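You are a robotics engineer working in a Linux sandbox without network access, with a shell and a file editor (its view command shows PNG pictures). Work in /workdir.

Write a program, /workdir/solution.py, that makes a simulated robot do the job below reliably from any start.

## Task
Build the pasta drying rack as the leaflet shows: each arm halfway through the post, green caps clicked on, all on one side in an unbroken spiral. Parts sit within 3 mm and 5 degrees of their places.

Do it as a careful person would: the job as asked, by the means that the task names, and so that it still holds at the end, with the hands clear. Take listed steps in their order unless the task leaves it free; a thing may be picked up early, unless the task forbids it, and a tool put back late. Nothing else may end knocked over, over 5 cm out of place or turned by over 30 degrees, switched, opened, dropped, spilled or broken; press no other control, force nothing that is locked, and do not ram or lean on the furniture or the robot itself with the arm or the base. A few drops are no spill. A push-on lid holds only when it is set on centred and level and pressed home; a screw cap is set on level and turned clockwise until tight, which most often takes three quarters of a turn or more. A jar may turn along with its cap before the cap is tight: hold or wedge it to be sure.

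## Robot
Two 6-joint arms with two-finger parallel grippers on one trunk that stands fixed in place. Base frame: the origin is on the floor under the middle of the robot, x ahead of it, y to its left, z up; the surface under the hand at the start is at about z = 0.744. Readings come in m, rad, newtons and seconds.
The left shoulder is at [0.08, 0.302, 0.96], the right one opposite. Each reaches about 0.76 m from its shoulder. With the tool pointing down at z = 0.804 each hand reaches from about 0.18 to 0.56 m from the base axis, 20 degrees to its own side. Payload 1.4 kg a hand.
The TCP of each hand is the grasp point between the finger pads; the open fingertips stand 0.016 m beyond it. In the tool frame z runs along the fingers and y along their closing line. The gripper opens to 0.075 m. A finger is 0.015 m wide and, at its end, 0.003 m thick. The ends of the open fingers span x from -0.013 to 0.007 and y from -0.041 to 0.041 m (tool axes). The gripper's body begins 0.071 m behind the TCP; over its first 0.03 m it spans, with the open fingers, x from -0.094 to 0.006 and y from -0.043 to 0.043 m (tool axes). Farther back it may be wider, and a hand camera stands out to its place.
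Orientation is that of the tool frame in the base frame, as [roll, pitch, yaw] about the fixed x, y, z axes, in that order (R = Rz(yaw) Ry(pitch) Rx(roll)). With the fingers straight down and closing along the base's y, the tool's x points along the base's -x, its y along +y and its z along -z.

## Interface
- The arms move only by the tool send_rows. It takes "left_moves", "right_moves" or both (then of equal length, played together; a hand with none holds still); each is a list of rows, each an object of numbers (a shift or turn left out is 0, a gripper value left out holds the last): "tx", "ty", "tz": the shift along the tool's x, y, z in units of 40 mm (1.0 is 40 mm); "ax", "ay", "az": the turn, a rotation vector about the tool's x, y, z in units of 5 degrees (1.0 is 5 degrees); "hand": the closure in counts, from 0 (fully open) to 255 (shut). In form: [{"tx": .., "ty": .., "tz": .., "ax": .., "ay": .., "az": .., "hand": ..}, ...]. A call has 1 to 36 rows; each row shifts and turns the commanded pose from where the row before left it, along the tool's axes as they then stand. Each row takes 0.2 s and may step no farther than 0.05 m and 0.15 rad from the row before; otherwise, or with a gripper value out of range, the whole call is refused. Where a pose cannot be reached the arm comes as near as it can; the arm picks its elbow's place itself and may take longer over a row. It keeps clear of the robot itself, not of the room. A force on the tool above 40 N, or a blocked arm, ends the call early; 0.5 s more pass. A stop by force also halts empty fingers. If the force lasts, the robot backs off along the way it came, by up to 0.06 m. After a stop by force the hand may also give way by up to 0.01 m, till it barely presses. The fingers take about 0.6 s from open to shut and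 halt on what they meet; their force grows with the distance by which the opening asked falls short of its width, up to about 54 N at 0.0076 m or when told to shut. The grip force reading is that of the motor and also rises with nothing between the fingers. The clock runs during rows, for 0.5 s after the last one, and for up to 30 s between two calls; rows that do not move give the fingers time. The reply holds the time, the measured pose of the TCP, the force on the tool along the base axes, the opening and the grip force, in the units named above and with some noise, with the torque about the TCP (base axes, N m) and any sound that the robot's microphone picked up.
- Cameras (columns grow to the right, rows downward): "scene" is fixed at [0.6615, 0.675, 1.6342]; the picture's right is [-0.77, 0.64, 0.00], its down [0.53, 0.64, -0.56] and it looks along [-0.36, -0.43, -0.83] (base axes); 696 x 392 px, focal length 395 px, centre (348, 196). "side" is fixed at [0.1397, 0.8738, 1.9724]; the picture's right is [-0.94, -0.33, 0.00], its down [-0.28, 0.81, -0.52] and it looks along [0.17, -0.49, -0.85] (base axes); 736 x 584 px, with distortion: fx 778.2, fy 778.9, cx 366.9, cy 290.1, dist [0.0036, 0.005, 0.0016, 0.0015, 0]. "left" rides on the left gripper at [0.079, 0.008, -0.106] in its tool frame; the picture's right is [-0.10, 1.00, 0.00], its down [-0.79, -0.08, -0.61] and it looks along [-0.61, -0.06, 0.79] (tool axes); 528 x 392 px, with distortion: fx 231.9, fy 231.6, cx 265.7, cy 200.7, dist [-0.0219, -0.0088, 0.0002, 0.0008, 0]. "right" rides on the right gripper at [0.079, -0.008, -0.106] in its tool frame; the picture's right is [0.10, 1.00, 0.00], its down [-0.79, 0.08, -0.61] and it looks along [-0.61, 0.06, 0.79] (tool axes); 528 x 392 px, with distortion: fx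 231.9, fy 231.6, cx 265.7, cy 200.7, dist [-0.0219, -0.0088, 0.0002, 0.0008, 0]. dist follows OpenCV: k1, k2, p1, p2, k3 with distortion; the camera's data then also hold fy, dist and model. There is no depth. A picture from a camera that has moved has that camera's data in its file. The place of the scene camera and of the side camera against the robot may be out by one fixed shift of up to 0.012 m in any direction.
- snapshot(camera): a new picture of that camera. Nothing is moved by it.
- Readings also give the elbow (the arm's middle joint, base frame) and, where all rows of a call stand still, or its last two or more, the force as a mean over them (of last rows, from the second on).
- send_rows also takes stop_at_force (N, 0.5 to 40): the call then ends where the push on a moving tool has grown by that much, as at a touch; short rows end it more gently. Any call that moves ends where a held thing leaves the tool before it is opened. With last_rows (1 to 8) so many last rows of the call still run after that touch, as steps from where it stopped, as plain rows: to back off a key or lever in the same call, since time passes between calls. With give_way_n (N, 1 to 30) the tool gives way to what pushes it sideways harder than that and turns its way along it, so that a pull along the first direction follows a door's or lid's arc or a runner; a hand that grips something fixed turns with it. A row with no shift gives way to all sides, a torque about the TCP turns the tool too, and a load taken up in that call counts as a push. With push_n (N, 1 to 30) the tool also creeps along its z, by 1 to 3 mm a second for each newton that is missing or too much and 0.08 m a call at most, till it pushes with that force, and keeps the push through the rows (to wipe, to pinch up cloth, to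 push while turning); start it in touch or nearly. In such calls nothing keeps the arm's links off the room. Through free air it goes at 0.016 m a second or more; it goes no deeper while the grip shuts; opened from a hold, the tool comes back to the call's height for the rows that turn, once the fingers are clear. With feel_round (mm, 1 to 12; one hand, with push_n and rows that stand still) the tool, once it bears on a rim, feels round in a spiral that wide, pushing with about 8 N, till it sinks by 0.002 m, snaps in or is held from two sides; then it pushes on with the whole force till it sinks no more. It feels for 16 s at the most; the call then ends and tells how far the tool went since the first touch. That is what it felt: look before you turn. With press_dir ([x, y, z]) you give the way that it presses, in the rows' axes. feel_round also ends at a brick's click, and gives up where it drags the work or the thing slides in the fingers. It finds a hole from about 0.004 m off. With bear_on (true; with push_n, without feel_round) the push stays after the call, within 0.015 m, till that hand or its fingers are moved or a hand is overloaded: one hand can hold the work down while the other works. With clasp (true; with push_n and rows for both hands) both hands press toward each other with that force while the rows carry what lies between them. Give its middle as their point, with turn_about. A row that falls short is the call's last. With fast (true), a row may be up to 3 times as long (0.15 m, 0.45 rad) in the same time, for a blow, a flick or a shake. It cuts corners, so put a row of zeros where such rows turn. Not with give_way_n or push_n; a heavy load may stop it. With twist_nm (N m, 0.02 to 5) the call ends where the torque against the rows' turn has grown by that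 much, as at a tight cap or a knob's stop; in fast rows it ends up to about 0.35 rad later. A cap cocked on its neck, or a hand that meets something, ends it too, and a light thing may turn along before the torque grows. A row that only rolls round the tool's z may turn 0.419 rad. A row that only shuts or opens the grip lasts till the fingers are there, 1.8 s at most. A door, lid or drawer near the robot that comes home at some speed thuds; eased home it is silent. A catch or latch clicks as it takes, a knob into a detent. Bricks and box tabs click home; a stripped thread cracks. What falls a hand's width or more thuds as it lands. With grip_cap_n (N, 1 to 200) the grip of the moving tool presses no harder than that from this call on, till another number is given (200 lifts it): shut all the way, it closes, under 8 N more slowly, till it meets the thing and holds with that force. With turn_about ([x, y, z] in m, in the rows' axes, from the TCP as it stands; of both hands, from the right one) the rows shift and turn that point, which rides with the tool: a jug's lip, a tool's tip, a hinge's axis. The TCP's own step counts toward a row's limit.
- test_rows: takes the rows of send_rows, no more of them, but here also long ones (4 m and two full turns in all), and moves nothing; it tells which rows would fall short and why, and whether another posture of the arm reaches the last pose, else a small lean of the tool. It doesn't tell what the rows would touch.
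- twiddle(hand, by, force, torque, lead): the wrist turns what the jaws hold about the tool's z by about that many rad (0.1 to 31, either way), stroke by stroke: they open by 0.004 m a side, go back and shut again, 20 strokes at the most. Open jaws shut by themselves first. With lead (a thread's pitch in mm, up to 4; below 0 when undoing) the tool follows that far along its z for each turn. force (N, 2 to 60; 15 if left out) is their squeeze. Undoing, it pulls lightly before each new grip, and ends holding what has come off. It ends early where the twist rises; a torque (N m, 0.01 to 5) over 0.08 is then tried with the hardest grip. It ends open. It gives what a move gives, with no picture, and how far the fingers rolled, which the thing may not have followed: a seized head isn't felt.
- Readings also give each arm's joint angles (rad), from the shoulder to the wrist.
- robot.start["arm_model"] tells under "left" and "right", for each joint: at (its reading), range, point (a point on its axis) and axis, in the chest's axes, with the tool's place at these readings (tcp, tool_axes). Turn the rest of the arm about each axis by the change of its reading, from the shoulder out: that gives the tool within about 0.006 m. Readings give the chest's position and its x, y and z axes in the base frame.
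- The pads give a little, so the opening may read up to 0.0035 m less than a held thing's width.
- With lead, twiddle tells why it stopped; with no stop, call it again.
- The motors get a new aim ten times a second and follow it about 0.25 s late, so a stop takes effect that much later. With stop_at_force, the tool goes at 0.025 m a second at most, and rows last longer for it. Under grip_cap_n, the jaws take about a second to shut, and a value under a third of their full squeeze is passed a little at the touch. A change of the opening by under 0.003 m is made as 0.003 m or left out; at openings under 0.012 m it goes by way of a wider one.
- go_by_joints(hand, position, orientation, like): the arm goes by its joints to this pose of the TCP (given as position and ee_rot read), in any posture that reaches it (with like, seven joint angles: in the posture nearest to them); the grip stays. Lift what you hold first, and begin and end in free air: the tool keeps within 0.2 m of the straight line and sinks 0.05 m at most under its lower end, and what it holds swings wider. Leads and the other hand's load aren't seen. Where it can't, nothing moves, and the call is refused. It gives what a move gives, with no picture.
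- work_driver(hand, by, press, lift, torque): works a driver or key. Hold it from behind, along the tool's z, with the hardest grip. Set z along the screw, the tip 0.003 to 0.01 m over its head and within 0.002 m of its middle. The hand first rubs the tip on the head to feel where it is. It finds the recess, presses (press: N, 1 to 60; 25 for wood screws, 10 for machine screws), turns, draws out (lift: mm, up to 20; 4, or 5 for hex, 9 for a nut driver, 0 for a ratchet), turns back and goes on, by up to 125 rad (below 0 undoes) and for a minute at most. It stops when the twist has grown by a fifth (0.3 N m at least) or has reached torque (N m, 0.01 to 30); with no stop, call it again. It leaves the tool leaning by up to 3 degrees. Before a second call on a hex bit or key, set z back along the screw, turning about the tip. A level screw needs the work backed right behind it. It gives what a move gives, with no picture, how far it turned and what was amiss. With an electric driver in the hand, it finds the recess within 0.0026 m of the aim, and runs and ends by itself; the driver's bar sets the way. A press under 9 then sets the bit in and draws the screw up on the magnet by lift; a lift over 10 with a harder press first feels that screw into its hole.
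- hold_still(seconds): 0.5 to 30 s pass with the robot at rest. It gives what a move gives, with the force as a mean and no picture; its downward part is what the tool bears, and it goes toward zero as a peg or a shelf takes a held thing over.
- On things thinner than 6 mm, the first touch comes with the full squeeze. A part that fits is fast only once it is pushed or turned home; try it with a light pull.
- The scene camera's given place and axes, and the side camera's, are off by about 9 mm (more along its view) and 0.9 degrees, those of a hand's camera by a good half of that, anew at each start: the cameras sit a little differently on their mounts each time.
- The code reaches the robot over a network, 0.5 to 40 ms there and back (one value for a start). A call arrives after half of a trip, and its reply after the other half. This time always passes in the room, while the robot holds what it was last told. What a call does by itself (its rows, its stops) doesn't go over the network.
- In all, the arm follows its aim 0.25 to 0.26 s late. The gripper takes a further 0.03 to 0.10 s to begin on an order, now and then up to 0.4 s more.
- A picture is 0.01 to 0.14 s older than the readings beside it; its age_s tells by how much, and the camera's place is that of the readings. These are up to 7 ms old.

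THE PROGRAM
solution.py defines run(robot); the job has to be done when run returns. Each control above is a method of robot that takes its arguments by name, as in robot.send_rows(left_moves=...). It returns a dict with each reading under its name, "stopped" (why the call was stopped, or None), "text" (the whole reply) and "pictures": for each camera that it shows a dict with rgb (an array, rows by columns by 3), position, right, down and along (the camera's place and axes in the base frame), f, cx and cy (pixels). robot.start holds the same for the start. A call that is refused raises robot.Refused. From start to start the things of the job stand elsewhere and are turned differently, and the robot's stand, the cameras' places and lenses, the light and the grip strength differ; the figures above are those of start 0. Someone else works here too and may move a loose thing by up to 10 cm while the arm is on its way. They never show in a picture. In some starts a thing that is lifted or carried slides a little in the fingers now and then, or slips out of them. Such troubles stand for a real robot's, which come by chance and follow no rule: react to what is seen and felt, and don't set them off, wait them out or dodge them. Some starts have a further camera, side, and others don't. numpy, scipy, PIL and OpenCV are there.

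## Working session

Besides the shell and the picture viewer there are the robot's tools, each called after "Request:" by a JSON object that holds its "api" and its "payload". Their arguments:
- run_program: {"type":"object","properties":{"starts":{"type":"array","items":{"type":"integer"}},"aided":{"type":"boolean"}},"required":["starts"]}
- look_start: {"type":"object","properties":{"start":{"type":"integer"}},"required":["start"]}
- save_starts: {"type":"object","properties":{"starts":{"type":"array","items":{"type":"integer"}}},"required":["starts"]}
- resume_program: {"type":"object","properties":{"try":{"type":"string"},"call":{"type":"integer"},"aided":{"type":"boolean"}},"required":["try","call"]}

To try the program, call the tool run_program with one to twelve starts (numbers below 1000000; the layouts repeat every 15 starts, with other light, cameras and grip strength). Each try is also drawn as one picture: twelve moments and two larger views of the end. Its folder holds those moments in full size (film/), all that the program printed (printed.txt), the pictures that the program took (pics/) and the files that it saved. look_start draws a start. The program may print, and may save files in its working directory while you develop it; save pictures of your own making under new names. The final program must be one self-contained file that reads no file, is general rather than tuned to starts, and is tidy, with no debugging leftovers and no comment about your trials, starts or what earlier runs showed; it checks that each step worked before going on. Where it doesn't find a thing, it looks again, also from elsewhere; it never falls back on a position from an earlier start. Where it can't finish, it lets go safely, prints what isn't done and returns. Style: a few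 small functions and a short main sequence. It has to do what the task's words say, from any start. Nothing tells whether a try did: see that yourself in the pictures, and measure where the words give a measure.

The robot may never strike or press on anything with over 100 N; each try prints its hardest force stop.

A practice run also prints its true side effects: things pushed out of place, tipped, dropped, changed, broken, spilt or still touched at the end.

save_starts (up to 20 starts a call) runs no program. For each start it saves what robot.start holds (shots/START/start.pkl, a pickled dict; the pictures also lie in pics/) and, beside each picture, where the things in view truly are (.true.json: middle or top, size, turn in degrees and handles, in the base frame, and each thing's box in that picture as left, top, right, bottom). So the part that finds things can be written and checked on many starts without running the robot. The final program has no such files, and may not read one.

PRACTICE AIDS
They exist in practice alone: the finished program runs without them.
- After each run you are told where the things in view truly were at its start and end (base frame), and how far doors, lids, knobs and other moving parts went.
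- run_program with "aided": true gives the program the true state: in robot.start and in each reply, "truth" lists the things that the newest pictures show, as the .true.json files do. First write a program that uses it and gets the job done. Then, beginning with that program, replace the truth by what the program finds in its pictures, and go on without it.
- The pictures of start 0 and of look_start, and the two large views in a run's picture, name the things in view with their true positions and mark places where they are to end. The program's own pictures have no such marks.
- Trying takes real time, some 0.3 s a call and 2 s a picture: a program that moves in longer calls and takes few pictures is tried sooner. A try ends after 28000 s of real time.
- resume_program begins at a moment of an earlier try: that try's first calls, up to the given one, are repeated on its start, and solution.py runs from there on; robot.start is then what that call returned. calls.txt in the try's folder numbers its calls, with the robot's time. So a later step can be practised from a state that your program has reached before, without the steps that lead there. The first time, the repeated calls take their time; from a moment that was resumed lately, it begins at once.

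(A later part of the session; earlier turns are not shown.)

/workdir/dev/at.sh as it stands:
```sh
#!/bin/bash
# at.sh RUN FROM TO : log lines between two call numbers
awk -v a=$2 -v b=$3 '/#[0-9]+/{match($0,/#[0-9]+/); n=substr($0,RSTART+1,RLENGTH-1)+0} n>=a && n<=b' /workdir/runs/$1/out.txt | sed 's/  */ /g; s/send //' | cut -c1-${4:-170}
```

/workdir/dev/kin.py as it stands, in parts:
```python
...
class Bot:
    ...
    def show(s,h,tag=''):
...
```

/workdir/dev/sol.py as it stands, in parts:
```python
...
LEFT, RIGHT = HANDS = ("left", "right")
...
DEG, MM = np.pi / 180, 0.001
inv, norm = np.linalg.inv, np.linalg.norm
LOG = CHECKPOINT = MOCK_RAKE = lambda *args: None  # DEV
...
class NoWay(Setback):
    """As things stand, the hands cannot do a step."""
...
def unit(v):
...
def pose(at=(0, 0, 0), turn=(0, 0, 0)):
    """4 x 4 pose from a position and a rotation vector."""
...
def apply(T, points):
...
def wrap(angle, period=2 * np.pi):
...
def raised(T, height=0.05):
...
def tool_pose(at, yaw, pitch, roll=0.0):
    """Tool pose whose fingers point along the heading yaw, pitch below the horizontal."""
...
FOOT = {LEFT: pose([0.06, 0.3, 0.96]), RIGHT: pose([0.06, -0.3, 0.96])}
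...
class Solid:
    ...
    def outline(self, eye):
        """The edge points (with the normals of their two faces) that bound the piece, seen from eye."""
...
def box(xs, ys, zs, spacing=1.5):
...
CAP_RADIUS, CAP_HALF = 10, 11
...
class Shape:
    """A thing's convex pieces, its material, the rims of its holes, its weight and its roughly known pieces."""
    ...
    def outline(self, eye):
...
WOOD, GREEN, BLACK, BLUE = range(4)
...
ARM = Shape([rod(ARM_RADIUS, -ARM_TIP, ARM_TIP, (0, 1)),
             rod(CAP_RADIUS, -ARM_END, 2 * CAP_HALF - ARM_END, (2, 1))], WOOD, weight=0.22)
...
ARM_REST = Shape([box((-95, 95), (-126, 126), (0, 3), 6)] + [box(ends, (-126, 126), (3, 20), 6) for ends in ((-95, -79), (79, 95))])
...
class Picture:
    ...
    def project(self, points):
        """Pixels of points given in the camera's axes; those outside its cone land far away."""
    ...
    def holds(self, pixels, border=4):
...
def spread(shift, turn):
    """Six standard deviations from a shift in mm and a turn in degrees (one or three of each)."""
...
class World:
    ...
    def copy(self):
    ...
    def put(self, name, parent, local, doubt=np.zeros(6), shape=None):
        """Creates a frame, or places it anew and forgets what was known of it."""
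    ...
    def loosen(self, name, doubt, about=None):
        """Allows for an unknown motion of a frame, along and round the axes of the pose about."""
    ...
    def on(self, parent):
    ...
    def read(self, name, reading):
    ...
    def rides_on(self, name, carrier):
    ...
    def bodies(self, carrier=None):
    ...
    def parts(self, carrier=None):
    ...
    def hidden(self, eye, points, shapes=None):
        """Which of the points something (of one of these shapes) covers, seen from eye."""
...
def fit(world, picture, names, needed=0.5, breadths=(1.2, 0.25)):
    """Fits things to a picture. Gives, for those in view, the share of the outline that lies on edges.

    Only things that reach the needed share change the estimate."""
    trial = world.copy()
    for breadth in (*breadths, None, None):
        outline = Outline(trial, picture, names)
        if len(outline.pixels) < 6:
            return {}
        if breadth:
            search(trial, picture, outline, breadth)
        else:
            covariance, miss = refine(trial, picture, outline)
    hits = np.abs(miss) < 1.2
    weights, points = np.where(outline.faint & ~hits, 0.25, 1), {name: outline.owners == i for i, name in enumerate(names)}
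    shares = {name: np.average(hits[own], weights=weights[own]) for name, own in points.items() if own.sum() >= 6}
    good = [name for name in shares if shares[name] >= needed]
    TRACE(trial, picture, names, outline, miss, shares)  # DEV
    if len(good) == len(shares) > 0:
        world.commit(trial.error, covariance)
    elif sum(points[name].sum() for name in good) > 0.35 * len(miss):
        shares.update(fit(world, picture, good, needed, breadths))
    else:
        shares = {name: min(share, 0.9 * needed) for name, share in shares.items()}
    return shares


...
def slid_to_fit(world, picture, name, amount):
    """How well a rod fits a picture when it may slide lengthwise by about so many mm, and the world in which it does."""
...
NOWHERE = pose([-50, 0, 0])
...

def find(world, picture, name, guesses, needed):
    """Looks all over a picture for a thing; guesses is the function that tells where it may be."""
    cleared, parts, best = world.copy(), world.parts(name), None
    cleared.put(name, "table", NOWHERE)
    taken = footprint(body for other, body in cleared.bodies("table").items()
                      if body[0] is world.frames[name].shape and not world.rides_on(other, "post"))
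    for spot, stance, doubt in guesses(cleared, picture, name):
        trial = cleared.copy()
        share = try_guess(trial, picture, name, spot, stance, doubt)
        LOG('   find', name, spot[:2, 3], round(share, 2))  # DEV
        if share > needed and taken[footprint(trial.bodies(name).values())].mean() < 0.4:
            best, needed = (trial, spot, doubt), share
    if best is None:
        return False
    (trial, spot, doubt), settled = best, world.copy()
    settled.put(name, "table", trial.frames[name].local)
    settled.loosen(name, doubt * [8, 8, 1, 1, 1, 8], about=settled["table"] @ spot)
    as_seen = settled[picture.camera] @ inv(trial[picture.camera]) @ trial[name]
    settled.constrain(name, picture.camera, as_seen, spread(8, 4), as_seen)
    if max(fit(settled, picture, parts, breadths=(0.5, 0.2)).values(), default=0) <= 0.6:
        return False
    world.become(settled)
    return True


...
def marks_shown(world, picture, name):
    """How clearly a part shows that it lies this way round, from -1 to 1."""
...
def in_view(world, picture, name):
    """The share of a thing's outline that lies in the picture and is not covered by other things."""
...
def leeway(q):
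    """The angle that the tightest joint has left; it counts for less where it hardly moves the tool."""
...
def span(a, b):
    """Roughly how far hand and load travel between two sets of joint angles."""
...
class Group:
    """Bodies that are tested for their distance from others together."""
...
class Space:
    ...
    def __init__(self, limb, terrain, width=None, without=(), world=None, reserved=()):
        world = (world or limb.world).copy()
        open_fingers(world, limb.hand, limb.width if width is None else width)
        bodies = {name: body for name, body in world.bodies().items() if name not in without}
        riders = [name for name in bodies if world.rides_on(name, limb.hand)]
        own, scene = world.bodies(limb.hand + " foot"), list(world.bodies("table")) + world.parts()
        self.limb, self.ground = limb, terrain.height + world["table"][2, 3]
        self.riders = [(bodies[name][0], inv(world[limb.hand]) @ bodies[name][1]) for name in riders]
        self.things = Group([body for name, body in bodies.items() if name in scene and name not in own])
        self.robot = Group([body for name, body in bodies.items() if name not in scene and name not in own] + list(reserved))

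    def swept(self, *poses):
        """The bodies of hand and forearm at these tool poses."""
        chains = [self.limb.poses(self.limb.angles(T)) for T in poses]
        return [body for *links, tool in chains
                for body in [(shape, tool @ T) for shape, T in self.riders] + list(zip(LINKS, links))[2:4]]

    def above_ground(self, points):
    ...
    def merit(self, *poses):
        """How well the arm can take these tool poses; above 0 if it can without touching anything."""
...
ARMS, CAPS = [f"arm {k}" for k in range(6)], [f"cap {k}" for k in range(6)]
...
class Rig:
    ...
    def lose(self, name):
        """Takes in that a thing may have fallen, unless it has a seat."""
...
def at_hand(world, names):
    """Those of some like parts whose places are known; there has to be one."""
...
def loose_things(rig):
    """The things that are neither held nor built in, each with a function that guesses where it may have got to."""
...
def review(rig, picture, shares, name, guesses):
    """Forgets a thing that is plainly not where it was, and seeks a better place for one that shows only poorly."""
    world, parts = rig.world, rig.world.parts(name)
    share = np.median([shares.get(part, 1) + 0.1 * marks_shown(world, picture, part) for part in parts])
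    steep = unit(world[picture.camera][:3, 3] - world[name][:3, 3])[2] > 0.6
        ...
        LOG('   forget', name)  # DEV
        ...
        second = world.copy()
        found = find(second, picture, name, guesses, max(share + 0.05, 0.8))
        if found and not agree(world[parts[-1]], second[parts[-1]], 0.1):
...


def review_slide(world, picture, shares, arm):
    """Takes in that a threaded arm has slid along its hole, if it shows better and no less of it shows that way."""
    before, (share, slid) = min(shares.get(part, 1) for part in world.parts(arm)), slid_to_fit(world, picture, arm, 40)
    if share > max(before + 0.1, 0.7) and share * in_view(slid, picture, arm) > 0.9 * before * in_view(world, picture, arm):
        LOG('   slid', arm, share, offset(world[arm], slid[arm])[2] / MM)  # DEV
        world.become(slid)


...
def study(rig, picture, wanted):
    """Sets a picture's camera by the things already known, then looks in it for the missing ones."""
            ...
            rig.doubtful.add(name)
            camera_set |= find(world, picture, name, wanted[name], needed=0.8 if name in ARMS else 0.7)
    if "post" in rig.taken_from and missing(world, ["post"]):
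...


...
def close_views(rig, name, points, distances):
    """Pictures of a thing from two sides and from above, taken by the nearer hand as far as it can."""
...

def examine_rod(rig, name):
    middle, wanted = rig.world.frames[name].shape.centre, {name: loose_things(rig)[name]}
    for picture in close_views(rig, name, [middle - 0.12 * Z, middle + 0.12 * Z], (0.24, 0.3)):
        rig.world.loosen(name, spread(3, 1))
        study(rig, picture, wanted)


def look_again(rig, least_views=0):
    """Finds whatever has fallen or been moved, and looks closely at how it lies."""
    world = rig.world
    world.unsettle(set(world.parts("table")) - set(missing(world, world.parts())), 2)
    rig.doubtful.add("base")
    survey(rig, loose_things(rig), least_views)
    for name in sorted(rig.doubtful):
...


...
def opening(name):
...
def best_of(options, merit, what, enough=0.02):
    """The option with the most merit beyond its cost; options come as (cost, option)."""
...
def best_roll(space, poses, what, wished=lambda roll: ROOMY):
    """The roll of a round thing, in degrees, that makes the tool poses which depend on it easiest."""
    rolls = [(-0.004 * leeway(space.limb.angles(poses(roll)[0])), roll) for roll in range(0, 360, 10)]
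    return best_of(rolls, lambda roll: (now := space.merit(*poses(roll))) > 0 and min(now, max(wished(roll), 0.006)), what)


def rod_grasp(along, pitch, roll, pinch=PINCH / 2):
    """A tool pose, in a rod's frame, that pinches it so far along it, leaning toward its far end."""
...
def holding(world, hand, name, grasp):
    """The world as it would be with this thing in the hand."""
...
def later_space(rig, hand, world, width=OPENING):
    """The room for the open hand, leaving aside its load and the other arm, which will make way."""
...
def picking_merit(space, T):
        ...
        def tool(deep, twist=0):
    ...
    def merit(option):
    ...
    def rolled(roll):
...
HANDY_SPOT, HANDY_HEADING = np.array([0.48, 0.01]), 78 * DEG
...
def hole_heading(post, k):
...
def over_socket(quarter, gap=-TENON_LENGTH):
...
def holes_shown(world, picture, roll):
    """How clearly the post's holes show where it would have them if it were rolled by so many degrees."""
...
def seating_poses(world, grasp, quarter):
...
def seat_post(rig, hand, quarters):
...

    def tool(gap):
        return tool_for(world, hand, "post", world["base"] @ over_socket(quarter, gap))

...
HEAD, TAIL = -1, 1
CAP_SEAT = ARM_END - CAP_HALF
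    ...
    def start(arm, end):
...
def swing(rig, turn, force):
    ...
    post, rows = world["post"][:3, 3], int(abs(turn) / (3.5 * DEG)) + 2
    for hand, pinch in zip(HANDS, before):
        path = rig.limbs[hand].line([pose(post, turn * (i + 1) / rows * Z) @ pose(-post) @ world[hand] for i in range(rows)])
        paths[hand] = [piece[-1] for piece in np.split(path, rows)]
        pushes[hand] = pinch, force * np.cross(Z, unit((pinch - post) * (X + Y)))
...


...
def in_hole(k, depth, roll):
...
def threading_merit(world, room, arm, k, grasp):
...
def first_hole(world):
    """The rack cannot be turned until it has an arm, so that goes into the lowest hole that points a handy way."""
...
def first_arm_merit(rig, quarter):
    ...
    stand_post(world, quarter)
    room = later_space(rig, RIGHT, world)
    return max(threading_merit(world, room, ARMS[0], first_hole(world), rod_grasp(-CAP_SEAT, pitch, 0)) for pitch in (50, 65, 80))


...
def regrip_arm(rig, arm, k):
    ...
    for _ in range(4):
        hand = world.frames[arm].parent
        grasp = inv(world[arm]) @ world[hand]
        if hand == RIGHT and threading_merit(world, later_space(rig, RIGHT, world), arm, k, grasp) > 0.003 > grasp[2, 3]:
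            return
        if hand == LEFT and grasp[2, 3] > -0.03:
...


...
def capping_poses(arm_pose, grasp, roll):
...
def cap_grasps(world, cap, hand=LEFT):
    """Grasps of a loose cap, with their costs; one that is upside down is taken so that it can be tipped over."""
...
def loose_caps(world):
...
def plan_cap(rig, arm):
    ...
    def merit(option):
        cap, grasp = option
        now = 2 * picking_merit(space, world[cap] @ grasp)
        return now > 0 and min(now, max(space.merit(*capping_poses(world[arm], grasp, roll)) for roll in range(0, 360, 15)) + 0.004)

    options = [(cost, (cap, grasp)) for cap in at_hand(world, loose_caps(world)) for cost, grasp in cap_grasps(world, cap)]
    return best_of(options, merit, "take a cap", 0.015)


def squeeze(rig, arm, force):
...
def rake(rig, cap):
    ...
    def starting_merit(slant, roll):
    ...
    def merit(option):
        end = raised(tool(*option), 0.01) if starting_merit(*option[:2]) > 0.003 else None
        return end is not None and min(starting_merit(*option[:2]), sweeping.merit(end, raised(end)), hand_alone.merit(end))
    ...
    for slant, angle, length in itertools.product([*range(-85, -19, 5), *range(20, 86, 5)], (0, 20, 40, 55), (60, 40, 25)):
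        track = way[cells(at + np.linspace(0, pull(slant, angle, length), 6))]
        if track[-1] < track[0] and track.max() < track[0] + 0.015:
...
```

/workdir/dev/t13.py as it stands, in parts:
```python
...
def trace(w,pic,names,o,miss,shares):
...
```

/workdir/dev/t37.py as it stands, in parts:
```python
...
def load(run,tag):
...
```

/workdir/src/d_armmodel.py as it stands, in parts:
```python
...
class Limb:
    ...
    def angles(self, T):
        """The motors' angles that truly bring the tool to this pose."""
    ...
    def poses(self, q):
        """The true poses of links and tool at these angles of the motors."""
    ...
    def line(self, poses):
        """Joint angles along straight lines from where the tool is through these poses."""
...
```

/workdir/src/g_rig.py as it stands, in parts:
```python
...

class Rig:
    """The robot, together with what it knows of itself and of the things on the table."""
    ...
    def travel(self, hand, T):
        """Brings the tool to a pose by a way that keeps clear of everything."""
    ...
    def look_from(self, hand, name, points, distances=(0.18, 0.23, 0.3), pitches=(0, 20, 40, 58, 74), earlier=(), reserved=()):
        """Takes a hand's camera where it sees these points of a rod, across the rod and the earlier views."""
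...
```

```bash
cd /workdir && dev/e <<'E'
sub('e','''def find(world, picture, name, guesses, needed):
    """Looks all over a picture for a thing; guesses is the function that tells where it may be."""''','''def find(world, picture, name, guesses, needed, former=None):
    """Tries the guesses at a thing in a picture; the farther from any former pose, the better it has to show."""''')
sub('e','''        LOG('   find', name''','''        share -= 0 if former is None else 0.3 * norm(spot[:2, 3] - former[:2, 3])
        LOG('   find', name''')
sub('h','guesses, max(share + 0.05, 0.8))','guesses, max(share + 0.05, 0.78), rig.taken_from.get(name))')
sub('h','wanted[name], needed=0.8 if name in ARMS else 0.7)','wanted[name], 0.75 if name in ARMS else 0.7, rig.taken_from.get(name))')
cut('h','def examine_rod','def look_again','''def examine_rod(rig, name):
    """Finds out just how a rod lies, and forgets it if it does not show from close by."""
    world, middle, score = rig.world, rig.world.frames[name].shape.centre, 0
    for picture in close_views(rig, name, [middle - 0.12 * Z, middle + 0.12 * Z], (0.24, 0.3)):
        world.loosen(name, spread(3, 1))
        study(rig, picture, {name: loose_things(rig)[name]})
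        score += fit(world.copy(), picture, [name]).get(name, 0) - 0.65
        LOG('   rod', name, round(score, 2))  # DEV
    if score < 0:
        rig.lose(name)


''')
E
cd dev; python3 t51.py 026_start44014 step11 "[537,538,539,540]"; bash at.sh 026_start43008 421 460 | grep -E 'see#' | cut -c1-90;  grep -h 'slipped' ../runs/02[0-3]*/out.txt | cut -c1-140 | sort | uniq -c
```

```text
   find arm 3 [ 0.54  -0.235] 0.77
   find arm 3 [ 0.535 -0.215] 0.76
537 scene [('arm 3', array([ 0.54 , -0.251,  0.77 ]), array([ 0.999,  0.037, -0.039]))] 4
   find arm 3 [ 0.491 -0.221] 0.86
   find arm 3 [ 0.49  -0.215] 0.84
   find arm 3 [ 0.445 -0.215] 0.76
   find arm 3 [ 0.485 -0.23 ] 0.82
   find arm 3 [ 0.89  -0.235] 0.76
   find arm 3 [ 0.89  -0.235] 0.8
   flip arm 3 0.5241379310344828 1
538 side [('arm 3', array([ 0.489, -0.221,  0.76 ]), array([0.997, 0.074, 0.002]))] 2
539 left [('arm 3', array([ 0.489, -0.221,  0.76 ]), array([0.997, 0.074, 0.002]))] 3
   find arm 3 [ 0.491 -0.221] 0.83
   find arm 3 [ 0.505 -0.215] 0.77
   find arm 3 [ 0.45 -0.22] 0.78
   find arm 3 [ 0.485 -0.22 ] 0.77
   find arm 3 [ 0.525 -0.22 ] 0.81
540 right [('arm 3', array([ 0.489, -0.221,  0.759]), array([ 0.997,  0.077, -0.003]))] 2
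 see#421 right b:100 c2:89 a0:85 | b[3,-1,1]y-146t0
 see#432 scene b:99 p:97 c0:100 c1:100 c2:100 a0:88 a1:71 a2:68 | b[3,-1,1]y-146t0 p[3,-2,
 see#433 side b:100 a0:83 a1:100 a2:100 | b[3,-2,1]y-146t0
 see#434 left b:100 p:100 c0:80 a0:98 a2:100 | b[3,-2,1]y-146t0 p[3,-2,1]y122t0
 see#435 right b:100 p:100 c1:87 c2:100 a0:81 a1:94 | b[3,-2,1]y-146t0 p[3,-2,1]y122t0
 see#437 right b:91 p:100 a0:94 a1:93 a2:96 | b[3,-2,1]y-146t0 p[3,-2,1]y122t0
 see#438 right b:91 p:94 a0:89 a1:96 a2:100 | b[3,-2,1]y-146t0 p[3,-2,1]y122t0
 see#440 right | 
 see#444 right b:95 p:100 c1:100 c2:100 a0:77 a1:89 | b[3,-2,1]y-146t0 p[3,-2,1]y122t0
 see#446 right b:100 c2:100 a0:79 | b[3,-2,1]y-146t0
 see#451 right b:100 c1:86 c2:71 a0:78 a1:91 a2:98 a3:95 | b[3,-2,1]y-146t0 a3[3,-1,1]
 see#453 left p:94 c0:62 c1:85 a1:99 a2:96 a3:94 | p[3,-1,2]y122t0 a3[2,-2,1]
 see#456 left p:91 c0:75 c1:86 a1:96 a2:96 a3:93 | p[3,-1,2]y122t0 a3[2,-2,2]
 see#459 left p:95 c0:84 c1:87 a1:96 a2:99 a3:96 | p[3,-1,2]y122t0 a3[1,-1,1]
      1 SETBACK Setback('arm 1 slipped out of the right hand') ['mount_arm', 'pick', 'withdraw', 'glide', 'follow', 'drive', 'send']
      1 SETBACK Setback('arm 2 slipped out of the right hand') ['mount_arm', 'pick', 'withdraw', 'glide', 'follow', 'drive', 'send']
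      1 SETBACK arm 1 slipped out of the right hand ['mount_arm', 'pick', 'withdraw', 'glide', 'follow', 'drive', 'send']
```

```bash
cd /workdir && cat src/a_geometry.py src/b_shapes.py src/z_dev.py dev/build.py; python3 -m pyflakes --version; python3 -m pylint --version; python3 -m black --version
```

```text
"""Builds the pasta drying rack: post into the base, six arms through the post, a cap on each."""
import contextlib
import copy
import functools
import itertools

import cv2
import numpy as np
from scipy.optimize import least_squares
from scipy.spatial import ConvexHull
from scipy.spatial.transform import Rotation

LEFT, RIGHT = HANDS = ("left", "right")
X, Y, Z = np.eye(3)
DEG, MM = np.pi / 180, 0.001
inv, norm = np.linalg.inv, np.linalg.norm
LOG = CHECKPOINT = MOCK_RAKE = lambda *args: None  # DEV


class Setback(Exception):
    """A step did not work out."""


class NoWay(Setback):
    """As things stand, the hands cannot do a step."""


# ---------------------------------------------------------------- poses

def unit(v):
    return v / np.maximum(norm(v, axis=-1, keepdims=True), 1e-12)


def pose(at=(0, 0, 0), turn=(0, 0, 0)):
    """4 x 4 pose from a position and a rotation vector."""
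    T = np.eye(4)
    T[:3, :3], T[:3, 3] = cv2.Rodrigues(np.asarray(turn, float))[0], at
    return T


def apply(T, points):
    return np.asarray(points) @ T[:3, :3].T + T[:3, 3]


def offset(A, B):
    """Shift and rotation vector that lead from pose A to pose B, in A's axes."""
    M = inv(A) @ B
    return np.r_[M[:3, 3], Rotation.from_matrix(M[:3, :3]).as_rotvec()]


def between(A, B, share):
    return A @ pose(*(share * offset(A, B)).reshape(2, 3))


def heading(v):
    return np.arctan2(v[1], v[0])


def wrap(angle, period=2 * np.pi):
    return (angle + period / 2) % period - period / 2


def backed(T, distance=0.05):
    return T @ pose(-distance * Z)


def raised(T, height=0.05):
    return pose(height * Z) @ T


def tool_pose(at, yaw, pitch, roll=0.0):
    """Tool pose whose fingers point along the heading yaw, pitch below the horizontal."""
    return pose(at, yaw * Z) @ pose(turn=(pitch + np.pi / 2) * Y) @ pose(turn=roll * Z)


# ---------------------------------------------------------------- arm kinematics

FOOT = {LEFT: pose([0.06, 0.3, 0.96]), RIGHT: pose([0.06, -0.3, 0.96])}
JOINT_AT = np.array([[0, 0, 0], [20, 0, 0], [0, 0, 264], [245, 0, 60], [74, 0, 0], [0, 0, 0]]) * MM
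JOINT_AXIS = np.array([Z, Y, Y, Y, Z, X])
JOINT_MIN = np.array([-2.58, -1.535, -1.15, -1.535, -1.535, -2.059])
JOINT_MAX = np.array([2.58, 2.059, 1.483, 1.535, 1.535, 2.059])
TCP = pose([0.1663, 0, -0.044], np.pi / 2 * Y)


def link_poses(foot, q):
    """Poses of the six links and of the tool."""
    poses = [foot]
    for at, axis, angle in zip(JOINT_AT, JOINT_AXIS, q):
        poses.append(poses[-1] @ pose(at, axis * angle))
    return poses[1:] + [poses[-1] @ TCP]


def joints(foot, T):
    """Joint angles for a tool pose; beyond the arm's reach the elbow comes out straight."""
    wrist = inv(foot) @ T @ inv(TCP)
    at, along = wrist[:3, 3], wrist[:3, 0]
    yaw = heading(at)
    along = apply(pose(turn=-yaw * Z), along)
    pitch, side = np.arctan2(-along[2], along[0]), np.arcsin(np.clip(along[1], -1, 1))
    upper, fore, hinge = norm(JOINT_AT[2:5], axis=1)
    out = norm(at[:2]) - JOINT_AT[1, 0] - hinge * np.cos(pitch)
    up = at[2] + hinge * np.sin(pitch)
    bend = np.arccos(np.clip((out**2 + up**2 - upper**2 - fore**2) / (2 * upper * fore), -1, 1))
    shoulder = np.arctan2(out, up) - np.arctan2(fore * np.sin(bend), upper + fore * np.cos(bend))
    elbow = bend - np.arctan2(JOINT_AT[3, 0], JOINT_AT[3, 2])
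    rest = inv(pose(turn=yaw * Z) @ pose(turn=pitch * Y) @ pose(turn=side * Z)) @ wrist
    roll = np.arctan2(rest[2, 1], rest[1, 1])
    return np.array([yaw, shoulder, elbow, pitch - shoulder - elbow, side, roll])
# ---------------------------------------------------------------- shapes

class Solid:
    """A convex piece, given by its corners in mm: its planes, and points along its edges."""

    def __init__(self, corners, spacing=1.5):
        hull = ConvexHull(np.asarray(corners, float) * MM)
        self.corners = hull.points[hull.vertices]
        self.planes = np.unique(hull.equations.round(7), axis=0)
        self.middle, self.half = (self.corners.min(0) + self.corners.max(0)) / 2, np.ptp(self.corners, axis=0) / 2
        edges = []
        for face, corner in itertools.product(range(len(hull.simplices)), range(3)):
            other = hull.neighbors[face, corner]
            normals = hull.equations[[face, other], :3]
            if other > face and normals[0] @ normals[1] < 0.9999:
                a, b = hull.points[np.delete(hull.simplices[face], corner)]
                count = int(norm(b - a) / (spacing * MM)) + 1
                edges += [[a + (b - a) * (i + 0.5) / count, *normals] for i in range(count)]
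        self.edges = np.array(edges)

    def outline(self, eye):
        """The edge points (with the normals of their two faces) that bound the piece, seen from eye."""
        facing = np.einsum("ni,nki->nk", eye - self.edges[:, 0], self.edges[:, 1:]) > 0
        return self.edges[facing[:, 0] != facing[:, 1]]

    def hides(self, eye, points):
        """Whether the piece lies between the eye and each point."""
        height = self.planes[:, :3] @ eye + self.planes[:, 3]
        rate = (points - eye) @ self.planes[:, :3].T + 1e-12
        crossing = -height / rate
        enters = np.where(rate < 0, crossing, 0).max(1, initial=0)
        return enters < np.where(rate > 0, crossing, 1).min(1, initial=1)

    def distance(self, points, limit):
        """Distance of the nearest of the points, or limit if they are all farther off."""
        x, y, z = np.abs(points - self.middle).T < (self.half + max(limit, 0))[:, None]
        near = points[x & y & z]
        return (near @ self.planes[:, :3].T + self.planes[:, 3]).max(1).min(initial=limit)


def box(xs, ys, zs, spacing=1.5):
    return Solid(list(itertools.product(xs, ys, zs)), spacing)


def rod(radius, start, end, bevels=(0, 0), sides=36, spacing=1.5, axes=(X, Y, Z), centre=(0, 0, 0)):
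    """A cylinder along the third of the axes, with bevelled ends."""
    rings = {(radius - bevels[0], start), (radius, start + bevels[0]),
             (radius, end - bevels[1]), (radius - bevels[1], end)}
    corners = [[r * np.cos(a), r * np.sin(a), z]
               for r, z in rings for a in np.arange(sides) * 2 * np.pi / sides]
    return Solid(np.array(corners) @ np.array(axes) + centre, spacing)


# Sizes in mm. The base's frame lies on its top, the post's at its shoulder, an arm's in the middle
# of the finished arm (z toward the bare tip) and a cap's in its middle (z toward the closed end).
BASE_HALF, BASE_THICK, SOCKET_HALF = 100, 36, 12.5
POST_RADIUS, POST_TOP, TENON_HALF, TENON_LENGTH = 19, 269, 12, 26
HOLE_RADIUS, HOLE_HEIGHTS, HOLE_TURNS = 6.5, 122 + 24 * np.arange(6), np.arange(15, 180, 30) * DEG
ARM_RADIUS, ARM_TIP, ARM_END = 6, 132, 140
CAP_RADIUS, CAP_HALF = 10, 11


def socket_rim():
    return np.array([[(SOCKET_HALF * side + s * np.cross(Z, side)) * MM, Z, -side]
                     for side in (X, Y, -X, -Y) for s in np.linspace(-11, 11, 15)])


def hole_rims():
    rims = []
    for height, turn in zip(HOLE_HEIGHTS, HOLE_TURNS):
        for end, a in itertools.product((0, np.pi), np.arange(24) * np.pi / 12):
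            y, z = HOLE_RADIUS * np.cos(a), HOLE_RADIUS * np.sin(a)
            surface = np.array([np.sqrt(POST_RADIUS**2 - y**2), y, 0])
            rim = [(surface + (height + z) * Z) * MM, unit(surface), -unit(np.array([0, y, z]))]
            rims.append(apply(pose(turn=(turn + end) * Z), rim))
    return np.array(rims)


class Shape:
    """A thing's convex pieces, its material, the rims of its holes, its weight and its roughly known pieces."""

    def __init__(self, solids, material=None, rims=np.zeros((0, 3, 3)), weight=0.0, rough=()):
        self.exact, self.solids = solids, [*solids, *rough]
        self.material, self.rims, self.weight = material, rims, weight
        points = np.vstack([s.corners for s in self.solids] + [s.edges[:, 0] for s in self.solids])
        self.points = points[np.unique(np.round(points / (7 * MM)), axis=0, return_index=True)[1]]
        self.centre = (points.min(0) + points.max(0)) / 2
        self.radius = norm(points - self.centre, axis=1).max()

    def outline(self, eye):
        facing = np.sum(unit(eye - self.rims[:, 0]) * self.rims[:, 1], axis=1) > 0.4
        return np.vstack([s.outline(eye) for s in self.exact] + [self.rims[facing]])


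def finger(side, sections):
    """A finger whose pad lies in the plane y = 0, from sections (z, x from, x to, thickness)."""
    rings = [[[x, side * y, z] for x in (x0, x1) for y in (0, thick)] for z, x0, x1, thick in sections]
    pieces = [Solid(a + b, 2) for a, b in zip(rings, rings[1:])]
    return Shape(pieces[:-1], BLACK, rough=pieces[-1:])


WOOD, GREEN, BLACK, BLUE = range(4)
BASE = Shape([box((-BASE_HALF, BASE_HALF), (-BASE_HALF, BASE_HALF), (-BASE_THICK, 0))], WOOD, socket_rim())
POST = Shape([rod(POST_RADIUS, 0, POST_TOP, (0, 2)),
              box((-TENON_HALF, TENON_HALF), (-TENON_HALF, TENON_HALF), (-TENON_LENGTH, 1))],
             WOOD, hole_rims(), weight=1.8)
ARM = Shape([rod(ARM_RADIUS, -ARM_TIP, ARM_TIP, (0, 1)),
             rod(CAP_RADIUS, -ARM_END, 2 * CAP_HALF - ARM_END, (2, 1))], WOOD, weight=0.22)
CAP = Shape([rod(CAP_RADIUS, -CAP_HALF, CAP_HALF, (1, 2))], GREEN)
POST_REST = Shape([box((-90, 90), (-27, 27), (0, 3), 6)] + [box(ends, (-27, 27), (3, 33), 6) for ends in ((-90, -74), (74, 90))])
ARM_REST = Shape([box((-95, 95), (-126, 126), (0, 3), 6)] + [box(ends, (-126, 126), (3, 20), 6) for ends in ((-95, -79), (79, 95))])
TRUNK = Shape([box((-150, 160), (-430, 430), (700, 855), 20), box((-150, 115), (-380, 380), (855, 890), 20),
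               rod(35, 890, 1600, sides=8, spacing=20)])
FINGER_SECTIONS = (16, -6, 5, 2.9), (3, -18, 6, 4.4), (-12, -28, 6.5, 6.8), (-50, -52, 7, 22), (-71, -94, 7, 27)
FINGERS = {side: finger(side, FINGER_SECTIONS) for side in (-1, 1)}
PALM = Shape([box((-94, 6), (-45, 45), (-92, -71), 8), rod(31, -200, -85, sides=10, spacing=8, centre=(-44, 0, 0)),
              box((-100, -70), (-18, 18), (-125, -85), 8), box((-20, 66), (-12, 12), (-124, -110), 8),
              box((-20, 6), (-45, 45), (-71, -54), 8)])
PINCH = np.array([-0.002, 0, 0.007])
CAMERA = Shape([box((-12, 12), (-12, 12), (-24, -2), 6)])
LINKS = [Shape([box((-45, 55), (-50, 50), (-70, 35), 12)]),
         Shape([box((-32, 32), (-45, 45), (-30, 294), 12)]),
         Shape([box((-30, 70), (-35, 35), (-30, 85), 12), box((60, 275), (-35, 35), (30, 90), 12)]),
         Shape([box((-30, 40), (-35, 35), (-30, 50), 12), box((30, 105), (-32, 32), (25, 95), 12)]), None, None]
import sys; sys.path.insert(0, '/workdir/dev')
import harness; harness.install(globals())
import glob,sys
final='final' in sys.argv
F=sorted(glob.glob('/workdir/src/*.py'))
lib='\n\n'.join(open(f).read() for f in F if 'dev' not in f.split('/')[-1])
open('/workdir/dev/sol.py','w').write(lib)
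if final: open('/workdir/solution.py','w').write(''.join(l for l in lib.splitlines(True) if '# DEV' not in l))
elif 'lib' not in sys.argv: open('/workdir/solution.py','w').write("import os; os.environ['OPENBLAS_NUM_THREADS']='1'; "+lib+open('/workdir/src/z_dev.py').read())
python3.13: No module named pyflakes
python3.13: No module named pylint
python3.13: No module named black
```

```bash
cd /workdir && cat > dev/lint.py <<'E'
import glob,re,ast,collections
src=''
for f in sorted(glob.glob('/workdir/src/[a-y]*.py')):
    for i,l in enumerate(open(f)):
        if '# DEV' in l: continue
        src+=l
        if len(l)>121: print(f[13],i+1,l.rstrip())
    src+='\n\n'
c=collections.Counter(re.findall(r'\w+',src)); t=ast.parse(src)
print('unused',[n.name for n in ast.walk(t) if isinstance(n,(ast.FunctionDef,ast.ClassDef)) and c[n.name]<2 and n.name[0]!='_'],[n.id for n in ast.walk(t) if isinstance(n,ast.Name) and isinstance(n.ctx,ast.Store) and c[n.id]<2])
for fn in ast.walk(t):
    if isinstance(fn,ast.FunctionDef):
        N=[n for n in ast.walk(fn) if isinstance(n,ast.Name)]; u=({n.id for n in N if isinstance(n.ctx,ast.Store)}|{a.arg for a in fn.args.args})-{n.id for n in N if isinstance(n.ctx,ast.Load)}-{'_','self'}
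        if u: print(fn.name,u)
print(len(src.splitlines()),'lines')
E
python3 dev/lint.py; python3 - <<'E'
import pickle,glob,numpy as np
P=np.array([np.r_[(s:=pickle.load(open(f,'rb')))['chest position'],np.ravel(s['chest axes'])] for f in glob.glob('/workdir/shots/*/start.pkl')]); print(np.ptp(P,axis=0))
E
```

```text
b 110 POST_REST = Shape([box((-90, 90), (-27, 27), (0, 3), 6)] + [box(ends, (-27, 27), (3, 33), 6) for ends in ((-90, -74), (74, 90))])
b 111 ARM_REST = Shape([box((-95, 95), (-126, 126), (0, 3), 6)] + [box(ends, (-126, 126), (3, 20), 6) for ends in ((-95, -79), (79, 95))])
c 370     weights, points = np.where(outline.faint & ~hits, 0.25, 1), {name: outline.owners == i for i, name in enumerate(names)}
c 395     """How well a rod fits a picture when it may slide lengthwise by about so many mm, and the world in which it does."""
e 32     return cv2.fillConvexPoly(np.uint8(mask), cv2.convexHull(cv2.findNonZero(np.uint8(mask))), 1) > 0 if mask.any() else mask
e 162     return np.mean([shares.get(part, 0) * min(1, 1.25 * in_view(world, picture, part)) + 0.1 * marks_shown(world, picture, part)
e 179     pixels = [picture.project(apply(to_camera, (radius * ring + np.sign(facing) * CAP_HALF * Z) * MM)) for radius in (2.5, 8)]
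f 51         self.robot = Group([body for name, body in bodies.items() if name not in scene and name not in own] + list(reserved))
g 141         """Nudges the tool toward T until it is within tolerance at a place, along that place's axes; gives the miss in mm."""
g 176     def look_from(self, hand, name, points, distances=(0.18, 0.23, 0.3), pitches=(0, 20, 40, 58, 74), earlier=(), reserved=()):
g 193                 views.append((doubt + 0.05 * span(q, limb.q) + 0.0004 * abs(aside) + 0.05 * (gaze[:3, 2] @ axis) ** 2, T))
h 16     return tool_pose(FOOT[hand][:3, 3] * [1, 1, 0] + [reach * np.cos(yaw), reach * np.sin(yaw), height], yaw, pitch * DEG)
h 68     if share > max(before + 0.1, 0.7) and share * in_view(slid, picture, arm) > 0.9 * before * in_view(world, picture, arm):
h 91             camera_set |= find(world, picture, name, wanted[name], 0.75 if name in ARMS else 0.7, rig.taken_from.get(name))
i 30     return best_of(rolls, lambda roll: (now := space.merit(*poses(roll))) > 0 and min(now, max(wished(roll), 0.006)), what)
i 175     held, spaces = inv(world[name]) @ world[giver], {hand: later_space(rig, hand, world, opening(name)) for hand in HANDS}
i 181         return apart > 0 and min(apart, loaded.merit(poses[giver][0]) / 2, *(spaces[hand].merit(*poses[hand]) for hand in HANDS))
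i 195     roll = best_roll(rig.space(taker, width=opening(name)), taking, "take over " + name, lambda roll: later_merit(rolled(roll)))
j 45     seen = picture.holds(pixels[0]) & (np.sum(unit(eye - points) * mouths[:, :3, 2], axis=1) > 0.5) & ~world.hidden(eye, points)
j 54     scores = {roll: holes_shown(world, picture, roll) - 0.15 * (roll % 90 > 0) for roll in range(0, 180, 90 if seated else 5)}
j 106     options = [(0.005 * abs(wrap(hole_heading(world["base"] @ over_socket(quarter), 0) - HANDY_HEADING, np.pi)), quarter)
j 108     quarter = best_of(options, lambda quarter: room.merit(*seating_poses(world, grasp, quarter)), "seat the post", 0.025)
k 114     for arm, end in sorted(itertools.product(world.on("post"), (HEAD, TAIL)), key=lambda lever: abs(start(*lever) - ideal))[:3]:
k 133         path = rig.limbs[hand].line([pose(post, turn * (i + 1) / rows * Z) @ pose(-post) @ world[hand] for i in range(rows)])
k 211     later, head = holding(world, RIGHT, arm, grasp), room.above_ground(apply(world["post"] @ in_hole(k, -25, 0), ARM.points))
k 225     return max(threading_merit(world, room, ARMS[0], first_hole(world), rod_grasp(-CAP_SEAT, pitch, 0)) for pitch in (50, 65, 80))
k 264         if hand == RIGHT and threading_merit(world, later_space(rig, RIGHT, world), arm, k, grasp) > 0.003 > grasp[2, 3]:
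l 42         return now > 0 and min(now, max(space.merit(*capping_poses(world[arm], grasp, roll)) for roll in range(0, 360, 15)) + 0.004)
l 44     options = [(cost, (cap, grasp)) for cap in at_hand(world, loose_caps(world)) for cost, grasp in cap_grasps(world, cap)]
l 193         return end is not None and min(starting_merit(*option[:2]), sweeping.merit(end, raised(end)), hand_alone.merit(end))
l 196     for slant, angle, length in itertools.product([*range(-85, -19, 5), *range(20, 86, 5)], (0, 20, 40, 55), (60, 40, 25)):
unused ['run'] []
2584 lines
[0.0004 0.0005 0.0005 0.     0.0009 0.     0.0009 0.     0.     0.
 0.     0.    ]
```

```bash
cd /workdir && dev/e <<'E'
cut('b','POST_REST = ','TRUNK = ','POST_REST, ARM_REST = cradle(90, 27, 33), cradle(95, 126, 20)\n')
sub('b','WOOD, GREEN, BLACK','''def cradle(half_length, half_width, height):
    """A plate with a ledge at each end, on which rods lie ready."""
    across, ledge = (-half_width, half_width), np.array([half_length - 16, half_length])
    plate = box((-half_length, half_length), across, (0, 3), 6)
    return Shape([plate, box(-ledge, across, (3, height), 6), box(ledge, across, (3, height), 6)])


WOOD, GREEN, BLACK''')
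sub('c','''    hits = np.abs(miss) < 1.2
    weights, points = np.where(outline.faint & ~hits, 0.25, 1), {name: outline.owners == i for i, name in enumerate(names)}
''','''    hits, points = np.abs(miss) < 1.2, {name: outline.owners == i for i, name in enumerate(names)}
    weights = np.where(outline.faint & ~hits, 0.25, 1)
''')
sub('c','How well a rod fits a picture when it may slide lengthwise by about so many mm, and the world in which it does.','How well a rod fits a picture if it may slide lengthwise by about so many mm, and the world in which it has.')
sub('e','''    return cv2.fillConvexPoly(np.uint8(mask), cv2.convexHull(cv2.findNonZero(np.uint8(mask))), 1) > 0 if mask.any() else mask
''','''    image = np.uint8(mask)
    return cv2.fillConvexPoly(image, cv2.convexHull(cv2.findNonZero(image)), 1) > 0 if mask.any() else mask
''')
sub('e','''    return np.mean([shares.get(part, 0) * min(1, 1.25 * in_view(world, picture, part)) + 0.1 * marks_shown(world, picture, part)
                    for part in parts])''','''    return np.mean([shares.get(part, 0) * min(1, 1.25 * in_view(world, picture, part))
                    + 0.1 * marks_shown(world, picture, part) for part in parts])''')
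sub('e','''    pixels = [picture.project(apply(to_camera, (radius * ring + np.sign(facing) * CAP_HALF * Z) * MM)) for radius in (2.5, 8)]
''','''    end = np.sign(facing) * CAP_HALF * Z
    pixels = [picture.project(apply(to_camera, (end + radius * ring) * MM)) for radius in (2.5, 8)]
''')
sub('f','''        own, scene = world.bodies(limb.hand + " foot"), list(world.bodies("table")) + world.parts()
''','''        others = [name for name in bodies if not world.rides_on(name, limb.hand + " foot")]
        scene = list(world.bodies("table")) + world.parts()
''')
cut('f','        self.things = Group','    def swept','''        self.things = Group([bodies[name] for name in others if name in scene])
        self.robot = Group([bodies[name] for name in others if name not in scene] + list(reserved))

''')
sub('g',"Nudges the tool toward T until it is within tolerance at a place, along that place's axes; gives the miss in mm.","Nudges the tool toward T until its miss at a place, in mm along that place's axes, is small; gives it.")
cut('g','    def look_from','@@END' ,'''    def look_from(self, hand, name, points, distances=(0.18, 0.23, 0.3), pitches=(0, 20, 40, 58, 74),
                  earlier=(), reserved=()):
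        """Takes a hand's camera where it sees these points of a rod, keeping out of the reserved bodies."""
        points, space = apply(self.world[name], points), self.space(hand, reserved=reserved)
        others = self.world.copy()
        others.put(hand + " foot", None, NOWHERE)
        for part in others.parts(name):
            others.frames[part].shape = None
        for T in viewpoints(self.limbs[hand], points.mean(0), self.world[name][:3, 2], distances, pitches, earlier):
            others.put(hand, None, T)
            camera = others[hand + " camera"]
            x, y, z = apply(inv(camera), points).T
            framed = (np.abs(x) < 0.95 * z) & (np.abs(y) < 0.72 * z)
            if framed.all() and not others.hidden(camera[:3, 3], points).any() and space.merit(T) > 0.012:
                self.travel(hand, T)
                return self.world[hand + " camera"][:3, 3]
        raise NoWay(f"the {hand} hand gets no view of {name}")
''') if 0 else None
s=open('/workdir/src/g_rig.py').read(); s=s[:s.index('    def look_from')]+'''    def look_from(self, hand, name, points, distances=(0.18, 0.23, 0.3), pitches=(0, 20, 40, 58, 74),
                  earlier=(), reserved=()):
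        """Takes a hand's camera where it sees these points of a rod, keeping out of the reserved bodies."""
        points, space = apply(self.world[name], points), self.space(hand, reserved=reserved)
        others = self.world.copy()
        others.put(hand + " foot", None, NOWHERE)
        for part in others.parts(name):
            others.frames[part].shape = None
        for T in viewpoints(self.limbs[hand], points.mean(0), self.world[name][:3, 2], distances, pitches, earlier):
            others.put(hand, None, T)
            camera = others[hand + " camera"]
            x, y, z = apply(inv(camera), points).T
            framed = (np.abs(x) < 0.95 * z) & (np.abs(y) < 0.72 * z)
            if framed.all() and not others.hidden(camera[:3, 3], points).any() and space.merit(T) > 0.012:
                self.travel(hand, T)
                return self.world[hand + " camera"][:3, 3]
        raise NoWay(f"the {hand} hand gets no view of {name}")
'''; open('/workdir/src/g_rig.py','w').write(s)
sub('g','class Rig:','''def viewpoints(limb, target, axis, distances, pitches, earlier):
    """Tool poses that aim the camera at a point of a rod; first come those across the rod and the earlier views."""
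    views = []
    for distance, yaw, pitch, aside in itertools.product(distances, range(-140, 141, 20), pitches, (-25, 0, 25)):
        gaze = tool_pose(target, yaw * DEG, pitch * DEG) @ pose(-distance * Z)
        T = gaze @ pose(turn=aside * DEG * X) @ pose(turn=16 * DEG * Y) @ pose(-limb.mount[:3, 3])
        q = limb.angles(T)
        if leeway(q) > 0.08:
            rays = np.array([gaze[:3, 3], *earlier]) - target
            knowledge = sum((np.eye(3) - np.outer(unit(ray), unit(ray))) / (ray @ ray) for ray in rays)
            doubt = np.sqrt(np.trace(inv(knowledge + 1e3 * np.outer(axis, axis) + 8 * np.eye(3))))
            views.append((doubt + 0.05 * span(q, limb.q) + 0.0004 * abs(aside) + 0.05 * (gaze[:3, 2] @ axis) ** 2, T))
    return [T for _, T in sorted(views, key=lambda view: view[0])]


class Rig:''')
sub('h','''    return tool_pose(FOOT[hand][:3, 3] * [1, 1, 0] + [reach * np.cos(yaw), reach * np.sin(yaw), height], yaw, pitch * DEG)
''','''    at = FOOT[hand][:3, 3] * (X + Y) + [reach * np.cos(yaw), reach * np.sin(yaw), height]
    return tool_pose(at, yaw, pitch * DEG)
''')
cut('h','    before, (share, slid)','        LOG(\'   slid','''    before = min(shares.get(part, 1) for part in world.parts(arm))
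    share, slid = slid_to_fit(world, picture, arm, 40)
    as_much = share * in_view(slid, picture, arm) > 0.9 * before * in_view(world, picture, arm)
    if as_much and share > max(before + 0.1, 0.7):
''')
sub('h','''            camera_set |= find(world, picture, name, wanted[name], 0.75 if name in ARMS else 0.7, rig.taken_from.get(name))
''','''            needed = 0.75 if name in ARMS else 0.7
            camera_set |= find(world, picture, name, wanted[name], needed, rig.taken_from.get(name))
''')
sub('i','''    rolls = [(-0.004 * leeway(space.limb.angles(poses(roll)[0])), roll) for roll in range(0, 360, 10)]
    return best_of(rolls, lambda roll: (now := space.merit(*poses(roll))) > 0 and min(now, max(wished(roll), 0.006)), what)
''','''    def merit(roll):
        now = space.merit(*poses(roll))
        return now > 0 and min(now, max(wished(roll), 0.006))

    rolls = [(-0.004 * leeway(space.limb.angles(poses(roll)[0])), roll) for roll in range(0, 360, 10)]
    return best_of(rolls, merit, what)
''')
sub('i','''    held, spaces = inv(world[name]) @ world[giver], {hand: later_space(rig, hand, world, opening(name)) for hand in HANDS}
''','''    held = inv(world[name]) @ world[giver]
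    spaces = {hand: later_space(rig, hand, world, opening(name)) for hand in HANDS}
''')
sub('i','''        return apart > 0 and min(apart, loaded.merit(poses[giver][0]) / 2, *(spaces[hand].merit(*poses[hand]) for hand in HANDS))
''','''        each = (spaces[hand].merit(*poses[hand]) for hand in HANDS)
        return apart > 0 and min(apart, loaded.merit(poses[giver][0]) / 2, *each)
''')
sub('i','''taking, "take over " + name, lambda roll: later_merit(rolled(roll)))''','''taking, "take over " + name,
                     wished=lambda roll: later_merit(rolled(roll)))''')
sub('j','''    seen = picture.holds(pixels[0]) & (np.sum(unit(eye - points) * mouths[:, :3, 2], axis=1) > 0.5) & ~world.hidden(eye, points)
''','''    facing = np.sum(unit(eye - points) * mouths[:, :3, 2], axis=1) > 0.5
    seen = facing & picture.holds(pixels[0]) & ~world.hidden(eye, points)
''')
sub('j','''    scores = {roll: holes_shown(world, picture, roll) - 0.15 * (roll % 90 > 0) for roll in range(0, 180, 90 if seated else 5)}
''','''    scores = {roll: holes_shown(world, picture, roll) - 0.15 * (roll % 90 > 0)
              for roll in range(0, 180, 90 if seated else 5)}
''')
cut('j','    options = [(0.005 * abs(wrap(hole','    def tool(gap)','''    headings = {quarter: hole_heading(world["base"] @ over_socket(quarter), 0) for quarter in quarters}
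    options = [(0.005 * abs(wrap(headings[quarter] - HANDY_HEADING, np.pi)), quarter) for quarter in quarters]
    quarter = best_of(options, lambda option: room.merit(*seating_poses(world, grasp, option)), "seat the post", 0.025)

''')
sub('k','''    for arm, end in sorted(itertools.product(world.on("post"), (HEAD, TAIL)), key=lambda lever: abs(start(*lever) - ideal))[:3]:
''','''    levers = sorted(itertools.product(world.on("post"), (HEAD, TAIL)), key=lambda lever: abs(start(*lever) - ideal))
    for arm, end in levers[:3]:
''')
sub('k','''    for hand, pinch in zip(HANDS, before):
        path = rig.limbs[hand].line([pose(post, turn * (i + 1) / rows * Z) @ pose(-post) @ world[hand] for i in range(rows)])
''','''    motions = [pose(post, turn * (i + 1) / rows * Z) @ pose(-post) for i in range(rows)]
    for hand, pinch in zip(HANDS, before):
        path = rig.limbs[hand].line([motion @ world[hand] for motion in motions])
''')
sub('k','''    later, head = holding(world, RIGHT, arm, grasp), room.above_ground(apply(world["post"] @ in_hole(k, -25, 0), ARM.points))
    return min(head, max(''','''    later = holding(world, RIGHT, arm, grasp)
    run_up = room.above_ground(apply(world["post"] @ in_hole(k, -25, 0), ARM.points))
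    return min(run_up, max(''')
sub('k','''    room = later_space(rig, RIGHT, world)
    return max(threading_merit(world, room, ARMS[0], first_hole(world), rod_grasp(-CAP_SEAT, pitch, 0)) for pitch in (50, 65, 80))
''','''    room, k = later_space(rig, RIGHT, world), first_hole(world)
    return max(threading_merit(world, room, ARMS[0], k, rod_grasp(-CAP_SEAT, pitch, 0)) for pitch in (50, 65, 80))
''')
sub('k','''        hand = world.frames[arm].parent
        grasp = inv(world[arm]) @ world[hand]
        if hand == RIGHT and threading_merit(world, later_space(rig, RIGHT, world), arm, k, grasp) > 0.003 > grasp[2, 3]:
''','''        hand, room = world.frames[arm].parent, later_space(rig, RIGHT, world)
        grasp = inv(world[arm]) @ world[hand]
        if hand == RIGHT and grasp[2, 3] < 0.003 and threading_merit(world, room, arm, k, grasp) > 0.003:
''')
cut('l','        now = 2 * picking_merit(space, world[cap] @ grasp)','    return best_of(options, merit, "take a cap"','''        now = 2 * picking_merit(space, world[cap] @ grasp)
        later = (space.merit(*capping_poses(world[arm], grasp, roll)) for roll in range(0, 360, 15))
        return now > 0 and min(now, max(later) + 0.004)

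    caps = at_hand(world, loose_caps(world))
    options = [(cost, (cap, grasp)) for cap in caps for cost, grasp in cap_grasps(world, cap)]
''')
cut('l','        end = raised(tool(*option), 0.01) if','        track = way','''        start = starting_merit(*option[:2])
        if start <= 0.003:
            return start
        end = raised(tool(*option), 0.01)
        return min(start, sweeping.merit(end, raised(end)), hand_alone.merit(end))

    options, slants = [], [*range(-85, -19, 5), *range(20, 86, 5)]
    for slant, angle, length in itertools.product(slants, (0, 20, 40, 55), (60, 40, 25)):
''')
E
python3 dev/lint.py; cat dev/all.sh; bash dev/all.sh "[0,81,28]" "[4,12,43]" | cut -c1-200
```

```text
unused ['run'] []
2619 lines
#!/bin/bash
cd /workdir/dev; export OPENBLAS_NUM_THREADS=1
timeout 570 python3 mock.py "${1:-[0,30,1,31,2,32,3,18,4,19,5,35,80,6,21]}" > ../tmp/o1 2>&1 &
timeout 570 python3 mock.py "${2:-[81,7,8,9,10,25,40,11,12,13,28,118,14,29]}" > ../tmp/o2 2>&1; wait; cat ../tmp/o1 ../tmp/o2 | cut -c1-260
0 OK t 857 n 421 cpu 59 [440 125  13 240] [(0, 88)] [-41, 40, 8, -122, -47, -9, -9, 40] rake 0 over [] moved 1 low [('take an arm', 6), ('thread arm 5', 6)]
81 OK t 1010 n 487 cpu 61 [515  30  38 138] [(1, 53)] [51, -27, 40, -130, -83, 40] rake 1 over [6, 15, 16, 12] moved 3 low [('take over post', 6)]
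28 OK t 1182 n 539 cpu 108 [470  40  21 214] [(0, 113)] [-66, 40, -130, -83, 40] rake 5 over [15, 16, 12, 12, 16, 12, 16, 12, 14, 12, 16, 12] moved 2 low []
4 OK t 938 n 456 cpu 56 [495  70   4 220] [(0, 108)] [-61, 40, -130, -93, -9, -9, 40] rake 1 over [16, 12] moved 2 low []
12 OK t 899 n 434 cpu 50 [490 -29  12 149] [(0, 83)] [-36, 40, -130, -74, 40] rake 0 over [15] moved 3 low []
flipped 43 OK t 1197 n 557 cpu 108 [470  40  20 214] [(1, 54)] [50, -28, 40, -130, -83, 40] rake 4 over [15, 16, 12, 16, 12, 16, 12, 14, 12, 16, 12] moved 3 low []
```

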